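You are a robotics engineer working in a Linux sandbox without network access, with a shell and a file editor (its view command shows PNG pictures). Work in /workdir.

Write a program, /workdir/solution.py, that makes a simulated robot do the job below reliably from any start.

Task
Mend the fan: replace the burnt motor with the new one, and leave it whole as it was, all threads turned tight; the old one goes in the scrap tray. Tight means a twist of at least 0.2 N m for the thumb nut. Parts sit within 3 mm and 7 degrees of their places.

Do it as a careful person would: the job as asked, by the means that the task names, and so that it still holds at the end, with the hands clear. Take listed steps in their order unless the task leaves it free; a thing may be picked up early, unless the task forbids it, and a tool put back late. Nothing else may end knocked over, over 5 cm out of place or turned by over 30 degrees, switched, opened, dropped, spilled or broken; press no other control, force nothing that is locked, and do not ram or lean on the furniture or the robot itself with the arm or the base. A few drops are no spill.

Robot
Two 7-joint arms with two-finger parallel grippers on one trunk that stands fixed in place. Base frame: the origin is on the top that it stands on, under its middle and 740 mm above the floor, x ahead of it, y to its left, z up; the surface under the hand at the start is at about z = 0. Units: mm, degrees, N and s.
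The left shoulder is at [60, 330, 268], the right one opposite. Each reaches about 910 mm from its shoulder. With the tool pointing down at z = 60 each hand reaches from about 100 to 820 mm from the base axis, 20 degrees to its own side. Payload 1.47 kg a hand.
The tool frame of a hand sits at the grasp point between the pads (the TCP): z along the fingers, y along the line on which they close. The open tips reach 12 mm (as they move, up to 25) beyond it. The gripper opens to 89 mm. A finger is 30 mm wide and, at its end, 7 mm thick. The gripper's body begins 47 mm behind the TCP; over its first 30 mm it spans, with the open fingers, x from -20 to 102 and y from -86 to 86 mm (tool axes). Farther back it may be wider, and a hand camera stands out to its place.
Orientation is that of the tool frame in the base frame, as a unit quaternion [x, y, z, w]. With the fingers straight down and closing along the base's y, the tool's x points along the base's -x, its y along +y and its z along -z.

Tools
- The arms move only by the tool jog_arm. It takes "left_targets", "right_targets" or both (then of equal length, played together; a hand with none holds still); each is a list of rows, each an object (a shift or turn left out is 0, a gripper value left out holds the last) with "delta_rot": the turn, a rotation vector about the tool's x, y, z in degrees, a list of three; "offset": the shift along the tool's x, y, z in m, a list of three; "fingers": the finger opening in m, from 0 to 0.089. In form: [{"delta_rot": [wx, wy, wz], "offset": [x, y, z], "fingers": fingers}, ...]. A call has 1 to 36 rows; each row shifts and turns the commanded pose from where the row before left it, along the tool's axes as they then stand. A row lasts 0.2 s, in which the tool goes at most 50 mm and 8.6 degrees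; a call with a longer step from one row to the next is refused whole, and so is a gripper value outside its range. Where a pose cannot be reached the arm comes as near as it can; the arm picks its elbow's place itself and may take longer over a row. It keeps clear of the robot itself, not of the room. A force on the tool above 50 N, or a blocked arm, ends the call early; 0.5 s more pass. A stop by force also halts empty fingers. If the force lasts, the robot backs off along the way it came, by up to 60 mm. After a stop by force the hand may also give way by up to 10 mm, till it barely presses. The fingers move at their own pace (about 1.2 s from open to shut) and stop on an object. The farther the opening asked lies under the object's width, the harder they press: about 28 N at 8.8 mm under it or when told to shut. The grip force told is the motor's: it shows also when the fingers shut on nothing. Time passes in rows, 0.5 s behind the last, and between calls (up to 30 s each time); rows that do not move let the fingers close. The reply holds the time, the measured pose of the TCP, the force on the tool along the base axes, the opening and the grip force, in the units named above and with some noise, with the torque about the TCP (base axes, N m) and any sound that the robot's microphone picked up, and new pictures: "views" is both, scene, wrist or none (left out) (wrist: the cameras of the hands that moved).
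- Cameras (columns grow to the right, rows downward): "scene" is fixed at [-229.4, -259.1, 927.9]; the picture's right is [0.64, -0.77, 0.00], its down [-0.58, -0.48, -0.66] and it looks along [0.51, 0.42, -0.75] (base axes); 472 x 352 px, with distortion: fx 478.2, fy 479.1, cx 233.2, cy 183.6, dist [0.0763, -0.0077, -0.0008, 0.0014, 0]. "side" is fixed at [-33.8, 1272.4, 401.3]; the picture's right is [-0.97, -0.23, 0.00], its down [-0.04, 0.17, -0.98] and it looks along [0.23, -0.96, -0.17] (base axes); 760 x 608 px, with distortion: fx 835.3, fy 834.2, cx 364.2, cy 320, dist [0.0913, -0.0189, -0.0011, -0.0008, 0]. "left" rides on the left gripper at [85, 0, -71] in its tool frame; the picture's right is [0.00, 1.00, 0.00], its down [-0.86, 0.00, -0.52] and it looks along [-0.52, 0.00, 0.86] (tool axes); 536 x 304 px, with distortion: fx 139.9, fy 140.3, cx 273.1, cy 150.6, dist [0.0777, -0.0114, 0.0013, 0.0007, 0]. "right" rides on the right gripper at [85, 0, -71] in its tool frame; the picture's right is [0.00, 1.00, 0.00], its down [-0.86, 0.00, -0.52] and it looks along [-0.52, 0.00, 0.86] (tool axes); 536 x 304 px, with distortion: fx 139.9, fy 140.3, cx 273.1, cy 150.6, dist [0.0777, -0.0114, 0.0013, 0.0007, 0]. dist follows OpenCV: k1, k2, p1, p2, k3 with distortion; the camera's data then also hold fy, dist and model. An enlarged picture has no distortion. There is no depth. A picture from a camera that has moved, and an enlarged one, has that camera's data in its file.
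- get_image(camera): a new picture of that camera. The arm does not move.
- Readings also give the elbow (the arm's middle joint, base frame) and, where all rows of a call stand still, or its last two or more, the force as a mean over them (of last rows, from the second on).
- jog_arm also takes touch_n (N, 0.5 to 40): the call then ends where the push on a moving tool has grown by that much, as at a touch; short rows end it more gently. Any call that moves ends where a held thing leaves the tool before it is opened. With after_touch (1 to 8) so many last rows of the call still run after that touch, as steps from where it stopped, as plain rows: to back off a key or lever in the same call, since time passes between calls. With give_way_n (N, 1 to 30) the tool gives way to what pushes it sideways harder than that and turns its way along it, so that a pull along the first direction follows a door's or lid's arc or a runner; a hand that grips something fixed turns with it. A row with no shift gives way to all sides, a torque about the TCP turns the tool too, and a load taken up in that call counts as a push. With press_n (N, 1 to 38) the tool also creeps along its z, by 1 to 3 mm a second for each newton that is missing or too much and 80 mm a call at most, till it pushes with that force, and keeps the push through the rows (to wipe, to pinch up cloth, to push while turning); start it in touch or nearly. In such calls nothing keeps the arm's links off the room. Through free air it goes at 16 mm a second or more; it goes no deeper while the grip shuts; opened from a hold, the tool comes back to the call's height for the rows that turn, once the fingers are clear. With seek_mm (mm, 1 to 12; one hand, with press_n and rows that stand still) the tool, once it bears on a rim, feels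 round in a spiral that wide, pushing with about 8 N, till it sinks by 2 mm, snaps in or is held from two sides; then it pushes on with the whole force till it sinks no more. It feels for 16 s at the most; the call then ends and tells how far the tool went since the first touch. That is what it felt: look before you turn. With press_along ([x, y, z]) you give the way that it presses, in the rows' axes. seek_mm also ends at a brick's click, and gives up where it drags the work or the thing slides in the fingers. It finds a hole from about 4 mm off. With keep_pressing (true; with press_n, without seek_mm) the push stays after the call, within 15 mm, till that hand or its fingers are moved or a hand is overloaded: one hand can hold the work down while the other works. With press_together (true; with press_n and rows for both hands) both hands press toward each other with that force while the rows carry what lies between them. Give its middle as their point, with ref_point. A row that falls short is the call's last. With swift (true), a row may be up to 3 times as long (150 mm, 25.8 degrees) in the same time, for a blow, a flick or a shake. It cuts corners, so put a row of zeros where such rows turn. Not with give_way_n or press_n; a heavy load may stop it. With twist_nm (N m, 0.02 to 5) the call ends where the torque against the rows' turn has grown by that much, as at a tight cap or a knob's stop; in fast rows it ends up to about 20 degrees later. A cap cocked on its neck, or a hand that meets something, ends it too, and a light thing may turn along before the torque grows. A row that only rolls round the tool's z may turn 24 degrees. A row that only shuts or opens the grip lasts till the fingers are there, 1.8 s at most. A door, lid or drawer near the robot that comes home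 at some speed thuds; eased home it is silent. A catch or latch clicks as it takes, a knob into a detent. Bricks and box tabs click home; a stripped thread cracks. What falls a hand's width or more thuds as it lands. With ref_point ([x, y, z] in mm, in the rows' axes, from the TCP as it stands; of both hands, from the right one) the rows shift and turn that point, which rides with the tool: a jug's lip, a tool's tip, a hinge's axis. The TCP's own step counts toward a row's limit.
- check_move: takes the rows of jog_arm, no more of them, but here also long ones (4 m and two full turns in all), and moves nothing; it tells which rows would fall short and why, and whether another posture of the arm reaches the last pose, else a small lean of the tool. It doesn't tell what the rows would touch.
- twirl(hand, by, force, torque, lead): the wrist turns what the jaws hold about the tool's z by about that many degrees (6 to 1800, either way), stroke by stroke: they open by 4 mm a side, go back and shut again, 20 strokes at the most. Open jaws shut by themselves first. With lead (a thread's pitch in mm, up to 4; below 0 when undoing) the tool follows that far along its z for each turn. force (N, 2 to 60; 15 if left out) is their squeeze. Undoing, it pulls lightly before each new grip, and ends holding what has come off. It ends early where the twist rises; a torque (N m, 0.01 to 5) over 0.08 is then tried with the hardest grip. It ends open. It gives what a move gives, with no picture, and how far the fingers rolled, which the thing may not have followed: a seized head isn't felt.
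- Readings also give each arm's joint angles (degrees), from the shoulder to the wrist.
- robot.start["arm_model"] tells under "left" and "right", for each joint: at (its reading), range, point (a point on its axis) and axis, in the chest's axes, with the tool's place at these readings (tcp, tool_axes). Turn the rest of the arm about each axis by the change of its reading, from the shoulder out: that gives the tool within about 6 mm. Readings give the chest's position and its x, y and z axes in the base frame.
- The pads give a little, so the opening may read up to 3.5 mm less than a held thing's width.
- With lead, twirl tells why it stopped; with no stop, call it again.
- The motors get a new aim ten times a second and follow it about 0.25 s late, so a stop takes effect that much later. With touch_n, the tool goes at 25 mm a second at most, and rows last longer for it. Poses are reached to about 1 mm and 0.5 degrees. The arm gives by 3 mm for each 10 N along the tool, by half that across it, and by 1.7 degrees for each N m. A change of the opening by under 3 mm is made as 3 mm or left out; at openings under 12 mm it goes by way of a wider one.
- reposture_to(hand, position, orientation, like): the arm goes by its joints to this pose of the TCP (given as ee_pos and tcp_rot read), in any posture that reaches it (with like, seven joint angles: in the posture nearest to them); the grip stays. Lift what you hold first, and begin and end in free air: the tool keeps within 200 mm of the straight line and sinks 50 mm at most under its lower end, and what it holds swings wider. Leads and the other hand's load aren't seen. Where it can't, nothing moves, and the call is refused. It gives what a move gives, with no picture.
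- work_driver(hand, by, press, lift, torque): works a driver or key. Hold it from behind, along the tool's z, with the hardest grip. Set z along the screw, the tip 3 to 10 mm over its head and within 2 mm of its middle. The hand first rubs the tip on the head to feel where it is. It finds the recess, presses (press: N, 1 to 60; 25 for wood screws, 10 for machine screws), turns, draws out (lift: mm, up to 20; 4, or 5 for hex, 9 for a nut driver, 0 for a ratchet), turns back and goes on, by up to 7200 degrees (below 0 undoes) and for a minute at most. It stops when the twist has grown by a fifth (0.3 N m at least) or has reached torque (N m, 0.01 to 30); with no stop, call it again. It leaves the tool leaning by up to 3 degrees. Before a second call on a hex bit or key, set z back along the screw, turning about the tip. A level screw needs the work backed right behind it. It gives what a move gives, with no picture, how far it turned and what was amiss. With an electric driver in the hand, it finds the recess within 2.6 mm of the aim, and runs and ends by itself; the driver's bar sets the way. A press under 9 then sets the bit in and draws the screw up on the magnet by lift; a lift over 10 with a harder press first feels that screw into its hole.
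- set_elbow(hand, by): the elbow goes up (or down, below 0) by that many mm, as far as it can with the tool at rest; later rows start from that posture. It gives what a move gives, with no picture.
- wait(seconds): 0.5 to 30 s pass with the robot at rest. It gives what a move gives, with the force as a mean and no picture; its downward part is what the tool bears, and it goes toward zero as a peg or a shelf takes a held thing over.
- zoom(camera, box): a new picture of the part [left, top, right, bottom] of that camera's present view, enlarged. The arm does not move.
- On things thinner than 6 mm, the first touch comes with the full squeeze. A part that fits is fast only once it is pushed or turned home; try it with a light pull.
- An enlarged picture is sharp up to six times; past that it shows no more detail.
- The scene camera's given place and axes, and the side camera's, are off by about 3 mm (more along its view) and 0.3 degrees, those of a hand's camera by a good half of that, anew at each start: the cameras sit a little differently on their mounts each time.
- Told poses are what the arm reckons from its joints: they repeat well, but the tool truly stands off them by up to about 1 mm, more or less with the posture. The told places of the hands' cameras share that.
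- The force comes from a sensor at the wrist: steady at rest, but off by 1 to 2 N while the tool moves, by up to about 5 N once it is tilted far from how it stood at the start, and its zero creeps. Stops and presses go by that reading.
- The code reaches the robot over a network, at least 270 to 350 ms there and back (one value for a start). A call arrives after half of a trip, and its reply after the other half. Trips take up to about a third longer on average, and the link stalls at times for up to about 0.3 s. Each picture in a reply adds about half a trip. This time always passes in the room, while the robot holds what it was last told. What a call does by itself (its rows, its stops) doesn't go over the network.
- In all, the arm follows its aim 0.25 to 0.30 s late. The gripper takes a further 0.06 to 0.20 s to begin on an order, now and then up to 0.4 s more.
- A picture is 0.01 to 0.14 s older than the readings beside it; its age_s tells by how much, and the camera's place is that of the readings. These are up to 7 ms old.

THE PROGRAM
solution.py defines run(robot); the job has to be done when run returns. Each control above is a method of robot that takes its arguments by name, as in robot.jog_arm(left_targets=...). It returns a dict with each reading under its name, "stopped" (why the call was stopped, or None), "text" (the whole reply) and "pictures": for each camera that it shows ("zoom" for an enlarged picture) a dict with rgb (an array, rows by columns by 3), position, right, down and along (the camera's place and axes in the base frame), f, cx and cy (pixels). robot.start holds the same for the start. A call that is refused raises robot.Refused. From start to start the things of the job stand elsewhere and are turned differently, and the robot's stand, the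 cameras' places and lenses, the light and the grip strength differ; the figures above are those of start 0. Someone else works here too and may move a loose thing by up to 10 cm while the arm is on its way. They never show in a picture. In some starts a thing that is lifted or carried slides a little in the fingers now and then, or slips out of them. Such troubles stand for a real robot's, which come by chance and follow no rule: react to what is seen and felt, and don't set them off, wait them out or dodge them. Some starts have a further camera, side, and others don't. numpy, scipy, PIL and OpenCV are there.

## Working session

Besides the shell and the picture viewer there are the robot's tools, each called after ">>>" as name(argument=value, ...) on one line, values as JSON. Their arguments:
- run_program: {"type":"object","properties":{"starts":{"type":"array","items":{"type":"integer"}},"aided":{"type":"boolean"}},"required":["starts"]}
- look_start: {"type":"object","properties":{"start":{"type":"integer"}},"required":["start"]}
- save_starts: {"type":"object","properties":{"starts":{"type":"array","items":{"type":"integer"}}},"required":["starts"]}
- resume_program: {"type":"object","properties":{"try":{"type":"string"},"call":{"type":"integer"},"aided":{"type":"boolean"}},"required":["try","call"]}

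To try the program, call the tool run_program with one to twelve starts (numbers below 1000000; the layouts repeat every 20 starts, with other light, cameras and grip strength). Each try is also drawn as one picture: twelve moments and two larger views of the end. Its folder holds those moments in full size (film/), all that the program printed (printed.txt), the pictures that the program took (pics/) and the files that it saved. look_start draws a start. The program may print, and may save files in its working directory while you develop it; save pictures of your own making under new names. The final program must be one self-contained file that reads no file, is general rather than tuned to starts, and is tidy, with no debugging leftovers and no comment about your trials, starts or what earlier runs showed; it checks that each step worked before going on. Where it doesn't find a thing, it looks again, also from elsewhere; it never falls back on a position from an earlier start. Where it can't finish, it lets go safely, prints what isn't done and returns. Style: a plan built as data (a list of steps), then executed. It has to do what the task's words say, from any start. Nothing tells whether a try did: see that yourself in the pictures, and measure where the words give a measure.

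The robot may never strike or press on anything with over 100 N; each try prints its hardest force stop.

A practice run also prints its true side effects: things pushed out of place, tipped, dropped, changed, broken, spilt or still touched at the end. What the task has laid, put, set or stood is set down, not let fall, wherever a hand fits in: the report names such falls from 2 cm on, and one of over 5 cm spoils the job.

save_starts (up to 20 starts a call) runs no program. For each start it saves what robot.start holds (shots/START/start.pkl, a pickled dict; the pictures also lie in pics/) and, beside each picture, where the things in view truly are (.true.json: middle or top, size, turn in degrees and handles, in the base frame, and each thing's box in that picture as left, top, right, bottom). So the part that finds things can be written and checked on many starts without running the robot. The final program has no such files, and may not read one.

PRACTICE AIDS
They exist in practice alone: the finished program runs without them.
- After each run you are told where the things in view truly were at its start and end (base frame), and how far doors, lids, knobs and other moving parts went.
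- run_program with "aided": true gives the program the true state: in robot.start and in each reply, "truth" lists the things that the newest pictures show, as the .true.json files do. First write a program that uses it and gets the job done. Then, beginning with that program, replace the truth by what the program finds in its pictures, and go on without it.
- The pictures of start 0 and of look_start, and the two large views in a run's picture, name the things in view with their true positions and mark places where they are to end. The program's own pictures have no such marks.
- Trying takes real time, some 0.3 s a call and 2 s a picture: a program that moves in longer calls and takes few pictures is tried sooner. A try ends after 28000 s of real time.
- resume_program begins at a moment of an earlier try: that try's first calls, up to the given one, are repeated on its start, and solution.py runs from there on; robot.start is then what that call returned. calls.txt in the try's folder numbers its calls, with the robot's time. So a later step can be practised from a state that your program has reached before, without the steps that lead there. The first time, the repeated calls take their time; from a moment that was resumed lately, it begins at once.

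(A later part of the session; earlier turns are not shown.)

```bash
cd /workdir; ls; wc -l src/*; cat src/a_geometry.py src/b_shapes.py
```

```text
build.sh
dev
last.sh
lg.sh
mont.py
pics
runs
shots
solution.py
src
start0
  187 src/a_geometry.py
  132 src/b_shapes.py
  210 src/c_vision.py
  253 src/d_arm.py
  216 src/e_room.py
  614 src/f_job.py
 1612 total
"""Mend the fan: take it apart, swap the burnt motor for the new one and build it up again.

Everything is found with the hand cameras, by matching simple solid models of the parts to the
pictures.  Lengths are in mm, angles in degrees and forces in N; poses are in the base frame
unless said otherwise.  The job itself is the list PLAN at the end of this file.
"""
from contextlib import suppress
from dataclasses import dataclass
from functools import lru_cache
from itertools import islice, product
from operator import itemgetter

import cv2
import numpy as np
from scipy.ndimage import distance_transform_edt, maximum_filter1d
from scipy.spatial.transform import Rotation


# ------------------------------------------------------------------------------------ geometry

def wrap(angle, period=360.0):
    return (angle + period / 2) % period - period / 2


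def unit(vectors):
    return vectors / np.maximum(np.linalg.norm(vectors, axis=-1, keepdims=True), 1e-9)


def ramp(value, low, high):
    return np.clip((value - low) / (high - low), 0, 1)


def spin(*rotation_vector):
    return Rotation.from_rotvec(rotation_vector, degrees=True).as_matrix()


class Pose:
    """A place t and a turn R.  Multiplying chains two poses; calling one moves points."""

    def __init__(self, t=(0, 0, 0), R=np.eye(3)):
        self.t, self.R = np.array(t, float), R

    def __mul__(self, other):
        return Pose(self(other.t), self.R @ other.R)

    def __call__(self, points):
        return np.asarray(points, float) @ self.R.T + self.t

    @property
    def inverse(self):
        return Pose(-self.t @ self.R, self.R.T)

    @property
    def yaw(self):
        return np.degrees(np.arctan2(self.R[1, 0] - self.R[0, 1], self.R[0, 0] + self.R[1, 1]))

    @property
    def lean(self):
        return np.degrees(np.arccos(np.clip(self.R[2, 2], -1, 1)))

    def shifted(self, shift):
        return Pose(self.t + shift, self.R)

    def raised(self, height):
        return self.shifted([0, 0, height])

    def at_height(self, z):
        return self.raised(z - self.t[2])

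    def turn_to(self, other):
        """The rotation vector, in this pose's own axes, that turns it like the other."""
        return Rotation.from_matrix(self.R.T @ other.R).as_rotvec(degrees=True)

    def towards(self, other, share):
        return Pose(self.t + share * (other.t - self.t), self.R @ spin(*share * self.turn_to(other)))


def upright(x=0.0, y=0.0, z=0.0, yaw=0.0):
    return Pose([x, y, z], spin(0, 0, yaw))


def hand_down(point, yaw, tilt=0.0):
    """A tool pose with the fingers down and the camera on the side that yaw points to.

    A positive tilt leans the hand away from the camera's side, so that the camera rises.
    """
    return Pose(point, spin(0, 0, yaw) @ np.diag([1.0, -1, -1]) @ spin(0, tilt, 0))


def circle(radius, z, x=0.0, y=0.0, count=24):
    angles = np.linspace(0, 2 * np.pi, count + 1)
    return np.stack([x + radius * np.cos(angles), y + radius * np.sin(angles), z + 0 * angles], 1)


def rectangle(x0, x1, y0, y1, z):
    return np.array([[x0, y0, z], [x1, y0, z], [x1, y1, z], [x0, y1, z], [x0, y0, z]], float)


def along(line, spacing):
    """Evenly spread points on a line of corners, and the line's direction at each."""
    line = np.asarray(line, float)
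    steps = np.diff(line, axis=0)
    run = np.r_[0, np.cumsum(np.linalg.norm(steps, axis=1))]
    count = int(run[-1] / spacing + 0.77)
    at = (np.arange(count) + 0.5) * run[-1] / max(count, 1)
    piece = np.searchsorted(run, at) - 1
    directions = unit(steps[piece])
    return line[piece] + directions * (at - run[piece])[:, None], directions


def dots(line, spacing):
    return along(line, spacing)[0]


def around(points, count):
    """The points repeated count times round the z axis."""
    return [upright(yaw=360 * k / count)(points) for k in range(count)]


class Shape:
    """A body made of upright cylinders (x, y, radius, z0, z1) and boxes (x0, x1, y0, y1, z0, z1).

    Further edges come as lines of corners, and thin rods as (line, radius).  Colours names
    points at which a picture should show a colour.  The body looks the same again after a
    turn by period about its z axis.
    """

    def __init__(self, cylinders=(), boxes=(), lines=(), rods=(), colours=None, period=360, spacing=3.0):
        self.cylinders = np.array(cylinders, float).reshape(-1, 5)
        self.boxes = np.array(boxes, float).reshape(-1, 3, 2)
        self.colours = {name: np.vstack(points) for name, points in (colours or {}).items()}
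        self.period = period
        lines, rods = list(lines), list(rods)
        for x, y, radius, z0, z1 in cylinders:
            lines += [circle(radius, z, x, y, 60) for z in (z0, z1)]
            rods.append(([[x, y, z0], [x, y, z1]], radius))
        for x0, x1, y0, y1, z0, z1 in boxes:
            lines += [rectangle(x0, x1, y0, y1, z) for z in (z0, z1)]
            lines += [[[x, y, z0], [x, y, z1]] for x in (x0, x1) for y in (y0, y1)]
        edges = [(line, 0) for line in lines] + [(line, side * radius) for line, radius in rods for side in (-1, 1)]
        samples = [(*along(line, spacing), offset) for line, offset in edges]
        self.points = np.vstack([points for points, _, _ in samples])
        self.tangents = np.vstack([tangents for _, tangents, _ in samples])
        self.offsets = np.hstack([np.full(len(points), offset) for points, _, offset in samples])
        self.low, self.high = self.points.min(0), self.points.max(0)
        self.middle = (self.low + self.high) / 2
        self.size = np.linalg.norm(self.points - self.middle, axis=1).max()
        self.radius = np.linalg.norm(self.points[:, :2], axis=1).max()

    def outline(self, eye):
        """The edge points as they lie when seen from eye."""
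        return self.points + self.offsets[:, None] * unit(np.cross(self.tangents, eye - self.points))

    def hides(self, points, eye, skin=0.25):
        """Which points cannot be seen from eye, because the body is in the way."""
        start, ray = points[:, None], (eye - points)[:, None] + 1e-7
        ends = (self.boxes + [skin, -skin] - start[..., None]) / ray[..., None]
        boxed = np.maximum(ends.min(-1).max(-1), 0) < np.minimum(ends.max(-1).min(-1), 1)
        ends = (self.cylinders[:, 3:] + [skin, -skin] - start[..., 2:]) / ray[..., 2:]
        off, flat = start[..., :2] - self.cylinders[:, :2], ray[..., :2]
        speed = (flat ** 2).sum(-1)
        nearest = -(off * flat).sum(-1) / speed
        half = np.sqrt(np.maximum(0, nearest ** 2 - ((off ** 2).sum(-1) - (self.cylinders[:, 2] - skin) ** 2) / speed))
        enter = np.maximum(np.maximum(nearest - half, ends.min(-1)), 0)
        leave = np.minimum(np.minimum(nearest + half, ends.max(-1)), 1)
        return boxed.any(1) | (enter < leave).any(1)

    def distance(self, points):
        """How far each of the points is from the body."""
        at = points[..., None, :]
        outside = np.maximum(0, np.maximum(self.boxes[..., 0] - at, at - self.boxes[..., 1]))
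        across = np.linalg.norm(at[..., :2] - self.cylinders[:, :2], axis=-1) - self.cylinders[:, 2]
        beyond = np.maximum(self.cylinders[:, 3] - at[..., 2], at[..., 2] - self.cylinders[:, 4])
        return np.minimum(np.linalg.norm(outside, axis=-1).min(-1, initial=np.inf),
                          np.hypot(np.maximum(across, 0), np.maximum(beyond, 0)).min(-1, initial=np.inf))


def gap(movers, obstacles, enough=25.0):
    """The least distance between two lists of (shape, pose), told only up to enough."""
    least = enough
    for pair in product(movers, obstacles):
        for (solid, place), (other, other_place) in (pair, pair[::-1]):
            if np.linalg.norm(place(solid.middle) - other_place(other.middle)) < solid.size + other.size + least:
                points = (place.inverse * other_place)(other.points)
                near = ((points > solid.low - least) & (points < solid.high + least)).all(1)
                least = solid.distance(points[near]).min(initial=least)
    return least


# -------------------------------------------------------------------------------------- shapes
# Each shape has its origin under its axis.  The motor's coil lies towards x, in the fan too.

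CORNERS = list(product((-70, 70), repeat=2))
STUDS = (-54, 54)
THREAD = 6          # mm, and as many turns, from where a nut takes to where it is tight
TIGHT = 0.2         # N m
BLADE = [(9.2, 1.8, 15.1), (24.5, 5.4, 15.1), (42.2, 12.2, 15.5), (50.9, 10.7, 15.5), (55.2, 1.5, 15.2),
         (54.4, -9.6, 8.1), (51.3, -19.5, 2.1), (44.2, -27.4, 1.4), (34.5, -27.3, 1.2), (18.8, -15.9, 1.0),
         (6.9, -6.4, 0.9)]

FRAME = Shape(
    cylinders=[(x, y, *part) for x, y in CORNERS for part in ((5.35, 6, 98), (3, 98, 105))]
    + [(0, y, *part) for y in STUDS for part in ((5.8, 6, 49), (3, 49, 65))] + [(0, 0, 13, 6, 12)],
    boxes=[(-83.8, 83.8, -83.8, 83.8, 0, 5.6)],
    colours={"solid": [dots(rectangle(-79, 79, -79, 79, 6), 20), circle(35, 6, count=6)],
             "mat": [dots(rectangle(-91, 91, -91, 91, 6), 23)]},
    period=90, spacing=4)
GUARD = Shape(
    cylinders=[(x, y, 7.35, 0, 12.1) for x, y in CORNERS] + [(0, 0, 15.9, 8.9, 24.6)],
    rods=[(circle(radius, 10.6, count=60), 1.3) for radius in (28, 41, 54, 67)]
    + [(spoke, 2.55) for spoke in around([[12, 12, 10.6], [64, 64, 10.6]], 4)],
    colours={"solid": [circle(4, 12, x, y, 4) for x, y in CORNERS] + [circle(12, 24, count=8)],
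             "mat": [circle(84, 12, count=4), circle(47, 12, count=4)] + around([[84, 56, 12], [56, 84, 12]], 4)},
    period=90, spacing=4)
WHEEL = Shape(
    cylinders=[(0, 0, 8.95, 0, 29.4)], lines=around(BLADE, 5),
    colours={"solid": around([[22, -5, 9], [40, 6, 9], [50, 0, 9], [47, -16, 9], [37, -19, 9]], 5),
             "mat": around([[42, 22, 9], [62, 0, 9], [59, -17, 9]], 5)},
    period=72, spacing=2.5)
NUT = Shape(
    cylinders=[(0, 0, 12.45, 6.4, 16.5)], lines=[circle(3.3, 16.5), circle(1, 0)],
    colours={"brass": [circle(9, 16, count=10)], "mat": [circle(17, 16, count=10)]},
    period=1, spacing=1.5)
BRIDGE = Shape(
    boxes=[(-16.7, 16.7, -65.6, 65.6, 9.9, 12.5), (-16.7, -15.3, -59, 59, 0, 9.9), (15.3, 16.7, -59, 59, 0, 9.9)],
    lines=[circle(10.4, 12.5)] + [circle(3.65, 12.5, 0, y) for y in STUDS],
    colours={"solid": [dots(rectangle(-13, 13, -62, 62, 12), 13)], "mat": [dots(rectangle(-22, 22, -71, 71, 12), 15)]},
    period=180, spacing=2.5)
GROMMET = Shape(
    cylinders=[(0, 0, 12.3, 0, 10.2), (0, 0, 9.5, 10.2, 14.8)], lines=[circle(7.5, 14.8)],
    colours={"dark": [circle(10, 10, count=10)], "mat": [circle(17, 10, count=10)]},
    period=1, spacing=1.5)
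BURNT_MOTOR, NEW_MOTOR = (Shape(
    cylinders=[(0, 0, 10.7, 24.8, 30.9), (0, 0, 7, 30.9, 38.4), (0, 0, 1.96, 38.4, 81.2)],
    boxes=[(-21.5, 42, -23, 23, 8.8, 24.8), (23.9, 48.5, -15.7, 15.7, 1, 35.1)],
    colours={coil: [dots(rectangle(27, 45, -12, 12, 34), 8)], "solid": [dots(rectangle(-17, 20, -19, 19, 24), 12)],
             "mat": [dots(rectangle(-28, 58, -30, 30, 24), 15)]},
    spacing=2.5) for coil in ("dark", "blue"))
TRAY = Shape(
    boxes=[(x - 1.1, x + 1.1, -69, 69, 0, 33) for x in (-63, 63)] + [(-62, 62, -73, 73, 0, 3.5)]
    + [(-58, 58, y - 1.1, y + 1.1, 0, 33) for y in (-73.5, 73.5)],
    colours={"red": [dots(rectangle(-58, 58, -68, 68, 33), 18)], "mat": [dots(rectangle(-72, 72, -82, 82, 33), 20)]},
    period=180, spacing=6)
LEAFLET = Shape(
    boxes=[(0.575 * z - 97, 97, -212, 212, z, z + 22) for z in range(0, 264, 22)],
    colours={"solid": [dots([[-91, -205, 10], [-91, 205, 10]], 25)]
             + [[[0.575 * z - 97, y, z] for y in (-203, 203)] for z in (10, 60, 60, 120, 120)],
             "mat": [dots([[-105, -205, 0], [-105, 205, 0]], 25)]
             + [[[0.575 * z - 97, y, z] for y in (-222, 222)] for z in (10, 60, 60, 120, 120)]},
    spacing=25)
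COLUMNS = Shape(cylinders=[(60, y, *part) for y in (-330, 330) for part in ((65, 0, 20), (48, 20, 330))], spacing=20)
MAST = Shape(
    cylinders=[(0, 0, 52, 0, 70)],
    boxes=[(-40, 75, -32, 32, 65, 115)] + [(-z / 4 - 20, 45 - z / 4, -25, 25, z, z + 100) for z in range(110, 800, 100)],
    spacing=20)


@lru_cache(maxsize=None)
def gripper(opening):
    """The fingers and the gripper's body, in the tool frame."""
    tip = np.interp(opening, [0, 24, 50, 70, 89], [24, 25, 22.8, 18.5, 12.2])
    finger = [(15.5, 7, tip - 8, tip), (15.5, 13, -18, tip - 8), (8, 24, -30, -12), (8, 52, -50, -28)]
    return Shape(boxes=[(-24, 37, -51, 51, -150, -47)]
                 + [(-half, half, *sorted((side * opening / 2, side * (opening / 2 + thick))), z0, z1)
                    for half, thick, z0, z1 in finger for side in (-1, 1)], spacing=8)


WRIST = Shape(cylinders=[(0, 0, 52, -300, -150)], boxes=[(76, 108, -14, 14, -98, -63), (37, 92, -10, 10, -150, -85)],
              spacing=15)


@dataclass
class Handling:
    """How a part is held and fitted."""
    width: float                # of the part between the fingers
    tips: tuple                 # where the finger tips go, as (x, z) on the part
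    lead: float                 # how far above its seat it can first meet the fan
    yaws: tuple = tuple(range(0, 360, 30))      # that the hand may have on the part
    tilts: tuple = (0,)
    sweep: float = 0.0          # how far the hand rolls to either side, to work its thread
    soft: bool = False          # it loses its shape in the grip

    @property
    def opening(self):
        return self.width + 12

    def grips(self):
        """The poses that the part may have in the tool frame."""
        back = Pose([0, 0, -gripper(round(self.width)).high[2]])
        return [(hand_down([self.tips[0], 0, self.tips[1]], yaw, tilt) * back).inverse
                for yaw in self.yaws for tilt in self.tilts]


@dataclass(eq=False)
class Thing:
    name: str
    shape: Shape
    handling: Handling = None
    seat: Pose = None           # its place in the fan, in the frame's axes
    pose: Pose = None
    place: str = "table"        # or "fan", "hand", "tray" or "lost"
    tight: bool = False         # the fan has to be held down to get it off
    turns: float = 0.0          # how far a nut is on its thread


def list_things():
    motor = Handling(46, (14, 15), 10, yaws=(0, 180), tilts=(0, -20, 20))
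    nut = Handling(24.8, (0, 6), 14, yaws=(0, 60, 120, 180, 240, 300), sweep=88)
    things = [
        Thing("frame", FRAME), Thing("tray", TRAY), Thing("leaflet", LEAFLET),
        Thing("new motor", NEW_MOTOR, motor, upright(z=6)),
        Thing("burnt motor", BURNT_MOTOR, motor, upright(z=6), place="fan"),
        Thing("grommet", GROMMET, Handling(24.8, (0, 2), 50, soft=True), upright(z=38), place="fan"),
        Thing("bridge", BRIDGE, Handling(34, (0, 5), 48, yaws=(-90, 90)), upright(z=40), place="fan"),
        Thing("first nut", NUT, nut, upright(0, STUDS[0], 52), place="fan", turns=THREAD),
        Thing("second nut", NUT, nut, upright(0, STUDS[1], 52), place="fan", turns=THREAD),
        Thing("wheel", WHEEL, Handling(18, (0, 19.5), 19), upright(z=70), place="fan"),
        Thing("guard", GUARD, Handling(32, (0, 14), 9), upright(z=98), place="fan", tight=True)]
    return {thing.name: thing for thing in things}
```

```bash
cd /workdir; cat src/c_vision.py
```

```text
# -------------------------------------------------------------------------------------- vision

class View:
    """A picture with its camera.  Mount corrects the camera's told place (mm) and turn (degrees)."""

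    def __init__(self, picture, mount=np.zeros(6), fingers=()):
        self.told = Pose(picture["position"], np.array([picture[k] for k in ("right", "down", "along")], float).T)
        self.focal = np.array([picture["f"], picture.get("fy") or picture["f"]])
        self.centre = np.array([picture["cx"], picture["cy"]])
        self.distortion = picture.get("dist")
        self.rgb = np.asarray(picture["rgb"], np.float32)
        self.fingers = list(fingers)
        self.remount(mount)
        smooth = cv2.GaussianBlur(np.sqrt(self.rgb + 6), (0, 0), 0.9)
        self.slopes = [cv2.Sobel(smooth, -1, 1, 0) / 8, cv2.Sobel(smooth, -1, 0, 1) / 8]
        self.grain = max(0.04, float(np.median(np.linalg.norm(self.slopes[0], axis=2))))

    def remount(self, mount):
        self.camera = self.told * Pose(mount[:3], spin(*mount[3:]))
        self.eye = self.camera.t

    def project(self, points):
        local = self.camera.inverse(points)
        depth = np.maximum(local[..., 2], 1.0)
        x, y = local[..., 0] / depth, local[..., 1] / depth
        if self.distortion is not None:
            k1, k2, p1, p2 = self.distortion[:4]
            r2 = np.minimum(x * x + y * y, 5.0)
            gain = 1 + k1 * r2 + k2 * r2 * r2
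            x, y = (x * gain + 2 * p1 * x * y + p2 * (r2 + 2 * x * x),
                    y * gain + 2 * p2 * x * y + p1 * (r2 + 2 * y * y))
        return np.stack([x, y], -1) * self.focal + self.centre

    def shows(self, pixels):
        return ((pixels > 2) & (pixels < np.array(self.rgb.shape[1::-1]) - 3)).all(-1)

    @staticmethod
    def sample(image, pixels, outside=0.0):
        return cv2.remap(image, pixels.astype(np.float32), None, cv2.INTER_LINEAR, borderValue=outside)

    @lru_cache(maxsize=12)
    def colour(self, name):
        """How surely each pixel has the named colour, from 0 to 1; shadows hardly change it."""
        r, g, b = np.log(cv2.GaussianBlur(self.rgb, (0, 0), 0.8) + 8).transpose(2, 0, 1)
        mat = ramp(2 * g - r - b, 0.12, 0.22) * ramp(g - r, 0.0, 0.08)
        if name == "dark":
            return (1 - mat) * ramp(np.percentile(g, 70) - g, 0.5, 0.9).astype(np.float32)
        return {"mat": mat,
                "blue": ramp(b - r, 0.2, 0.45) * ramp(b - g, 0.06, 0.2),
                "red": ramp(r - g, 0.6, 1.0),
                "brass": ramp(np.minimum(r, g) - b, 0.2, 0.45) * ramp(g - r, -0.6, -0.4)}[name]

    def edges(self, shape, pose, others=()):
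        """The visible edge points of a shape, their pixels, their normals in the picture, and
        by how many pixels each edge moves along its normal for a mm along each base axis."""
        points, tangents = pose(shape.outline(pose.inverse(self.eye))), shape.tangents @ pose.R.T
        pixels = self.project(points)
        seen = self.shows(pixels)
        for body, place in [(shape, pose), *others, *self.fingers]:
            seen[seen] = ~body.hides(place.inverse(points[seen]), place.inverse(self.eye))
        points, pixels = points[seen], pixels[seen]
        normals = unit(self.project(points + 0.1 * tangents[seen]) - pixels)[:, ::-1] * [1, -1]
        gains = [((self.project(points + 0.1 * axis) - pixels) * normals).sum(1) * 10 for axis in np.eye(3)]
        return points, pixels, normals, np.stack(gains, 1)

    def profiles(self, pixels, normals, reach):
        """The strength, from 0 to 1, of edges with these normals, up to reach pixels to each side."""
        if not len(pixels):
            return np.zeros((0, 2 * reach + 1))
        track = pixels[:, None] + np.arange(-reach, reach + 1)[:, None] * normals[:, None]
        by_x, by_y = (self.sample(slope, track) for slope in self.slopes)
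        nx, ny = normals[:, 0, None, None], normals[:, 1, None, None]
        strength = np.linalg.norm(by_x * nx + by_y * ny, axis=2) - 0.5 * np.linalg.norm(by_y * nx - by_x * ny, axis=2)
        strength = np.maximum(0, strength - self.grain)
        return strength / (strength + 0.25 + 2 * self.grain)

    def nearest_edges(self, pixels, normals, reach=4):
        """How far along its normal the likeliest edge lies from each pixel, and its weight."""
        profiles = self.profiles(pixels, normals, reach + 1)
        before, here, after = profiles[:, :-2], profiles[:, 1:-1], profiles[:, 2:]
        offsets = np.arange(-reach, reach + 1) + (after - before) / np.maximum(4 * here - 2 * (before + after), 1e-6)
        weights = np.where((here > before) & (here >= after), here ** 2 / (1 + (offsets / (reach / 3)) ** 2) ** 2, 0)
        best = np.arange(len(pixels)), weights.argmax(1)
        return np.clip(offsets[best], -reach, reach), weights[best]


def moved(pose, change, pivot):
    """The pose shifted by change[:3] and turned about pivot by change[3:], both in base axes."""
    turn = spin(*change[3:])
    return Pose(pivot + change[:3] + turn @ (pose.t - pivot), turn @ pose.R)


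def leverage(points, gains, pivot):
    """Pixels of edge movement for each mm of shift and each degree of turn about pivot."""
    return np.hstack([gains, np.radians(np.cross(points - pivot, gains))])


def fit(view, shape, guess, play, others=(), axes=np.eye(3)):
    """Lay a shape on the picture's edges.  Play is how far it may shift along and turn about the
    given axes from the guess.  Returns its pose and how well the edges agree, from 0 to 1."""
    pose, pivot = guess, guess(shape.middle)
    scale = np.kron(np.eye(2), axes) * play
    trials = np.random.default_rng(0).uniform(-1, 1, (2500, 6))
    trials[0] = state = np.zeros(6)
    for spread in (1, 0.5, 0.2):
        points, pixels, normals, gains = view.edges(shape, pose, others)
        if len(points) < 12:
            return guess, 0.0
        shifts = spread * trials @ (leverage(points, gains, pivot) @ scale).T
        reach = int(min(np.abs(shifts).max(), 90)) + 1
        profiles = maximum_filter1d(view.profiles(pixels, normals, reach), 1 + 2 * int(shifts.std() / 6), axis=1)
        hits = profiles[np.arange(len(points)), np.clip(np.rint(shifts).astype(int), -reach, reach) + reach]
        scores = hits.mean(1) * (1 - 0.04 * ((state + spread * trials) ** 2)[:, np.nonzero(play)[0]].mean(1))
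        state = state + spread * trials[scores.argmax()]
        pose = moved(guess, scale @ state, pivot)
    for reach in (6, 5, 4, 4, 3, 3):
        points, pixels, normals, gains = view.edges(shape, pose, others)
        offsets, weights = view.nearest_edges(pixels, normals, reach)
        rows = leverage(points, gains, pivot) @ scale
        weighted = rows.T * weights * 60 / max(len(points), 60)
        state = state + np.linalg.solve(weighted @ rows + np.eye(6), weighted @ offsets - state)
        pose = moved(guess, scale @ state, pivot)
    return pose, agreement(view, shape, pose, others)


def agreement(view, shape, pose, others=()):
    """The share of a shape's visible edges that the picture has in the same place."""
    _, pixels, normals, _ = view.edges(shape, pose, others)
    return float(np.sum(ramp(view.nearest_edges(pixels, normals)[1], 0.02, 0.1)) / max(len(pixels), 20))


def likeness(view, shape, pose):
    """How well a picture has the colours of a shape that stands on the bare mat, from 0 to 1."""
    score = 1.0
    for name, points in shape.colours.items():
        found = view.sample(view.colour("mat" if name == "solid" else name), view.project(pose(points))[None]).mean()
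        score *= 1 - found if name == "solid" else found
    return float(score)


def calibrate(views, shape, pose):
    """Work out a hand camera's mount from views of one thing that stands on the table.
    Returns the mount and the thing's pose."""
    doubt = np.array([2, 2, 2, 0.2, 0.2, 0.2, 50, 50, 0.3, 0.05, 0.05, 20])
    starts = [fit(view, shape, pose, [5, 5, 0, 0, 0, 2])[0] for view in views]
    state = np.zeros(12)
    for round_ in range(10):
        normal, pull = np.eye(12), -state
        place = moved(pose, (doubt * state)[6:], pose.t)
        for view, start in zip(views, starts):
            matched = start if round_ == 0 else place
            points, pixels, normals, gains = view.edges(shape, matched)
            offsets, weights = view.nearest_edges(pixels, normals)
            offsets = offsets + ((points - place(matched.inverse(points))) * gains).sum(1)
            by_camera = -leverage(points, gains, view.eye) @ np.kron(np.eye(2), view.camera.R)
            rows = np.hstack([by_camera, leverage(points, gains, pose.t)]) * doubt
            weighted = rows.T * weights * 100 / max(len(points), 100)
            normal, pull = normal + weighted @ rows, pull + weighted @ offsets
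        state = state + np.linalg.solve(normal, pull)
        for view in views:
            view.remount((doubt * state)[:6])
    return (doubt * state)[:6], moved(pose, (doubt * state)[6:], pose.t)


class Chart:
    """The colours that some views show, laid out on a grid over the table at any height."""

    def __init__(self, views, low, high, cell):
        self.views, self.low, self.cell, self.layers = views, np.array(low, float), cell, {}
        axes = [np.arange(a, b, cell) for a, b in zip(low, high)]
        self.grid = np.stack(np.meshgrid(*axes, indexing="ij"), -1)

    def layer(self, name, z):
        """Bare mat counts where any view shows it, behind or under a cell; 'solid' is where
        none shows it behind.  Unseen cells are 0."""
        if (name, z) not in self.layers:
            points = np.dstack([self.grid, np.full(self.grid.shape[:2], z)])
            colour = "mat" if name == "solid" else name
            found = np.max([v.sample(v.colour(colour), v.project(points), -1.0) for v in self.views], 0)
            found = np.where(found < 0, 0, 1 - found if name == "solid" else found)
            self.layers[name, z] = np.maximum(found, self.layer(name, 0)) if name == "mat" and z else found
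        return self.layers[name, z]

    def lookup(self, layer, points):
        cells = np.clip(np.rint((points[:, :2] - self.low) / self.cell).astype(int), 0, np.array(layer.shape) - 1)
        return layer[tuple(cells.T)]

    def search(self, shape, z=0.0, count=3):
        """The likeliest poses of a shape that stands upright at height z, as (score, pose)."""
        margin = int(max(np.abs(p[:, :2]).max() for p in shape.colours.values()) * 1.5 / self.cell) + 1
        rows, columns = self.grid.shape[:2]
        padded = {(name, h): np.pad(self.layer(name, z + h), margin)
                  for name, points in shape.colours.items() for h in set(points[:, 2])}
        best, best_yaw = np.zeros((2, rows, columns))
        for yaw in np.arange(0, shape.period, max(3.0, np.degrees(1.5 * self.cell / shape.radius))):
            score = 1.0
            for name, points in shape.colours.items():
                cells = margin + np.rint(upright(yaw=yaw)(points)[:, :2] / self.cell).astype(int)
                score = score * sum(padded[name, h][i:i + rows, j:j + columns]
                                    for (i, j), h in zip(cells, points[:, 2])) / len(points)
            best_yaw[score > best] = yaw
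            best = np.maximum(best, score)
        best, found = cv2.GaussianBlur(best, (0, 0), 1.0), []
        for _ in range(count):
            cell = np.unravel_index(best.argmax(), best.shape)
            found.append((float(best[cell]), upright(*self.grid[cell], z, best_yaw[cell])))
            best[np.linalg.norm(self.grid - self.grid[cell], axis=2) < shape.radius] = 0
        return found
```

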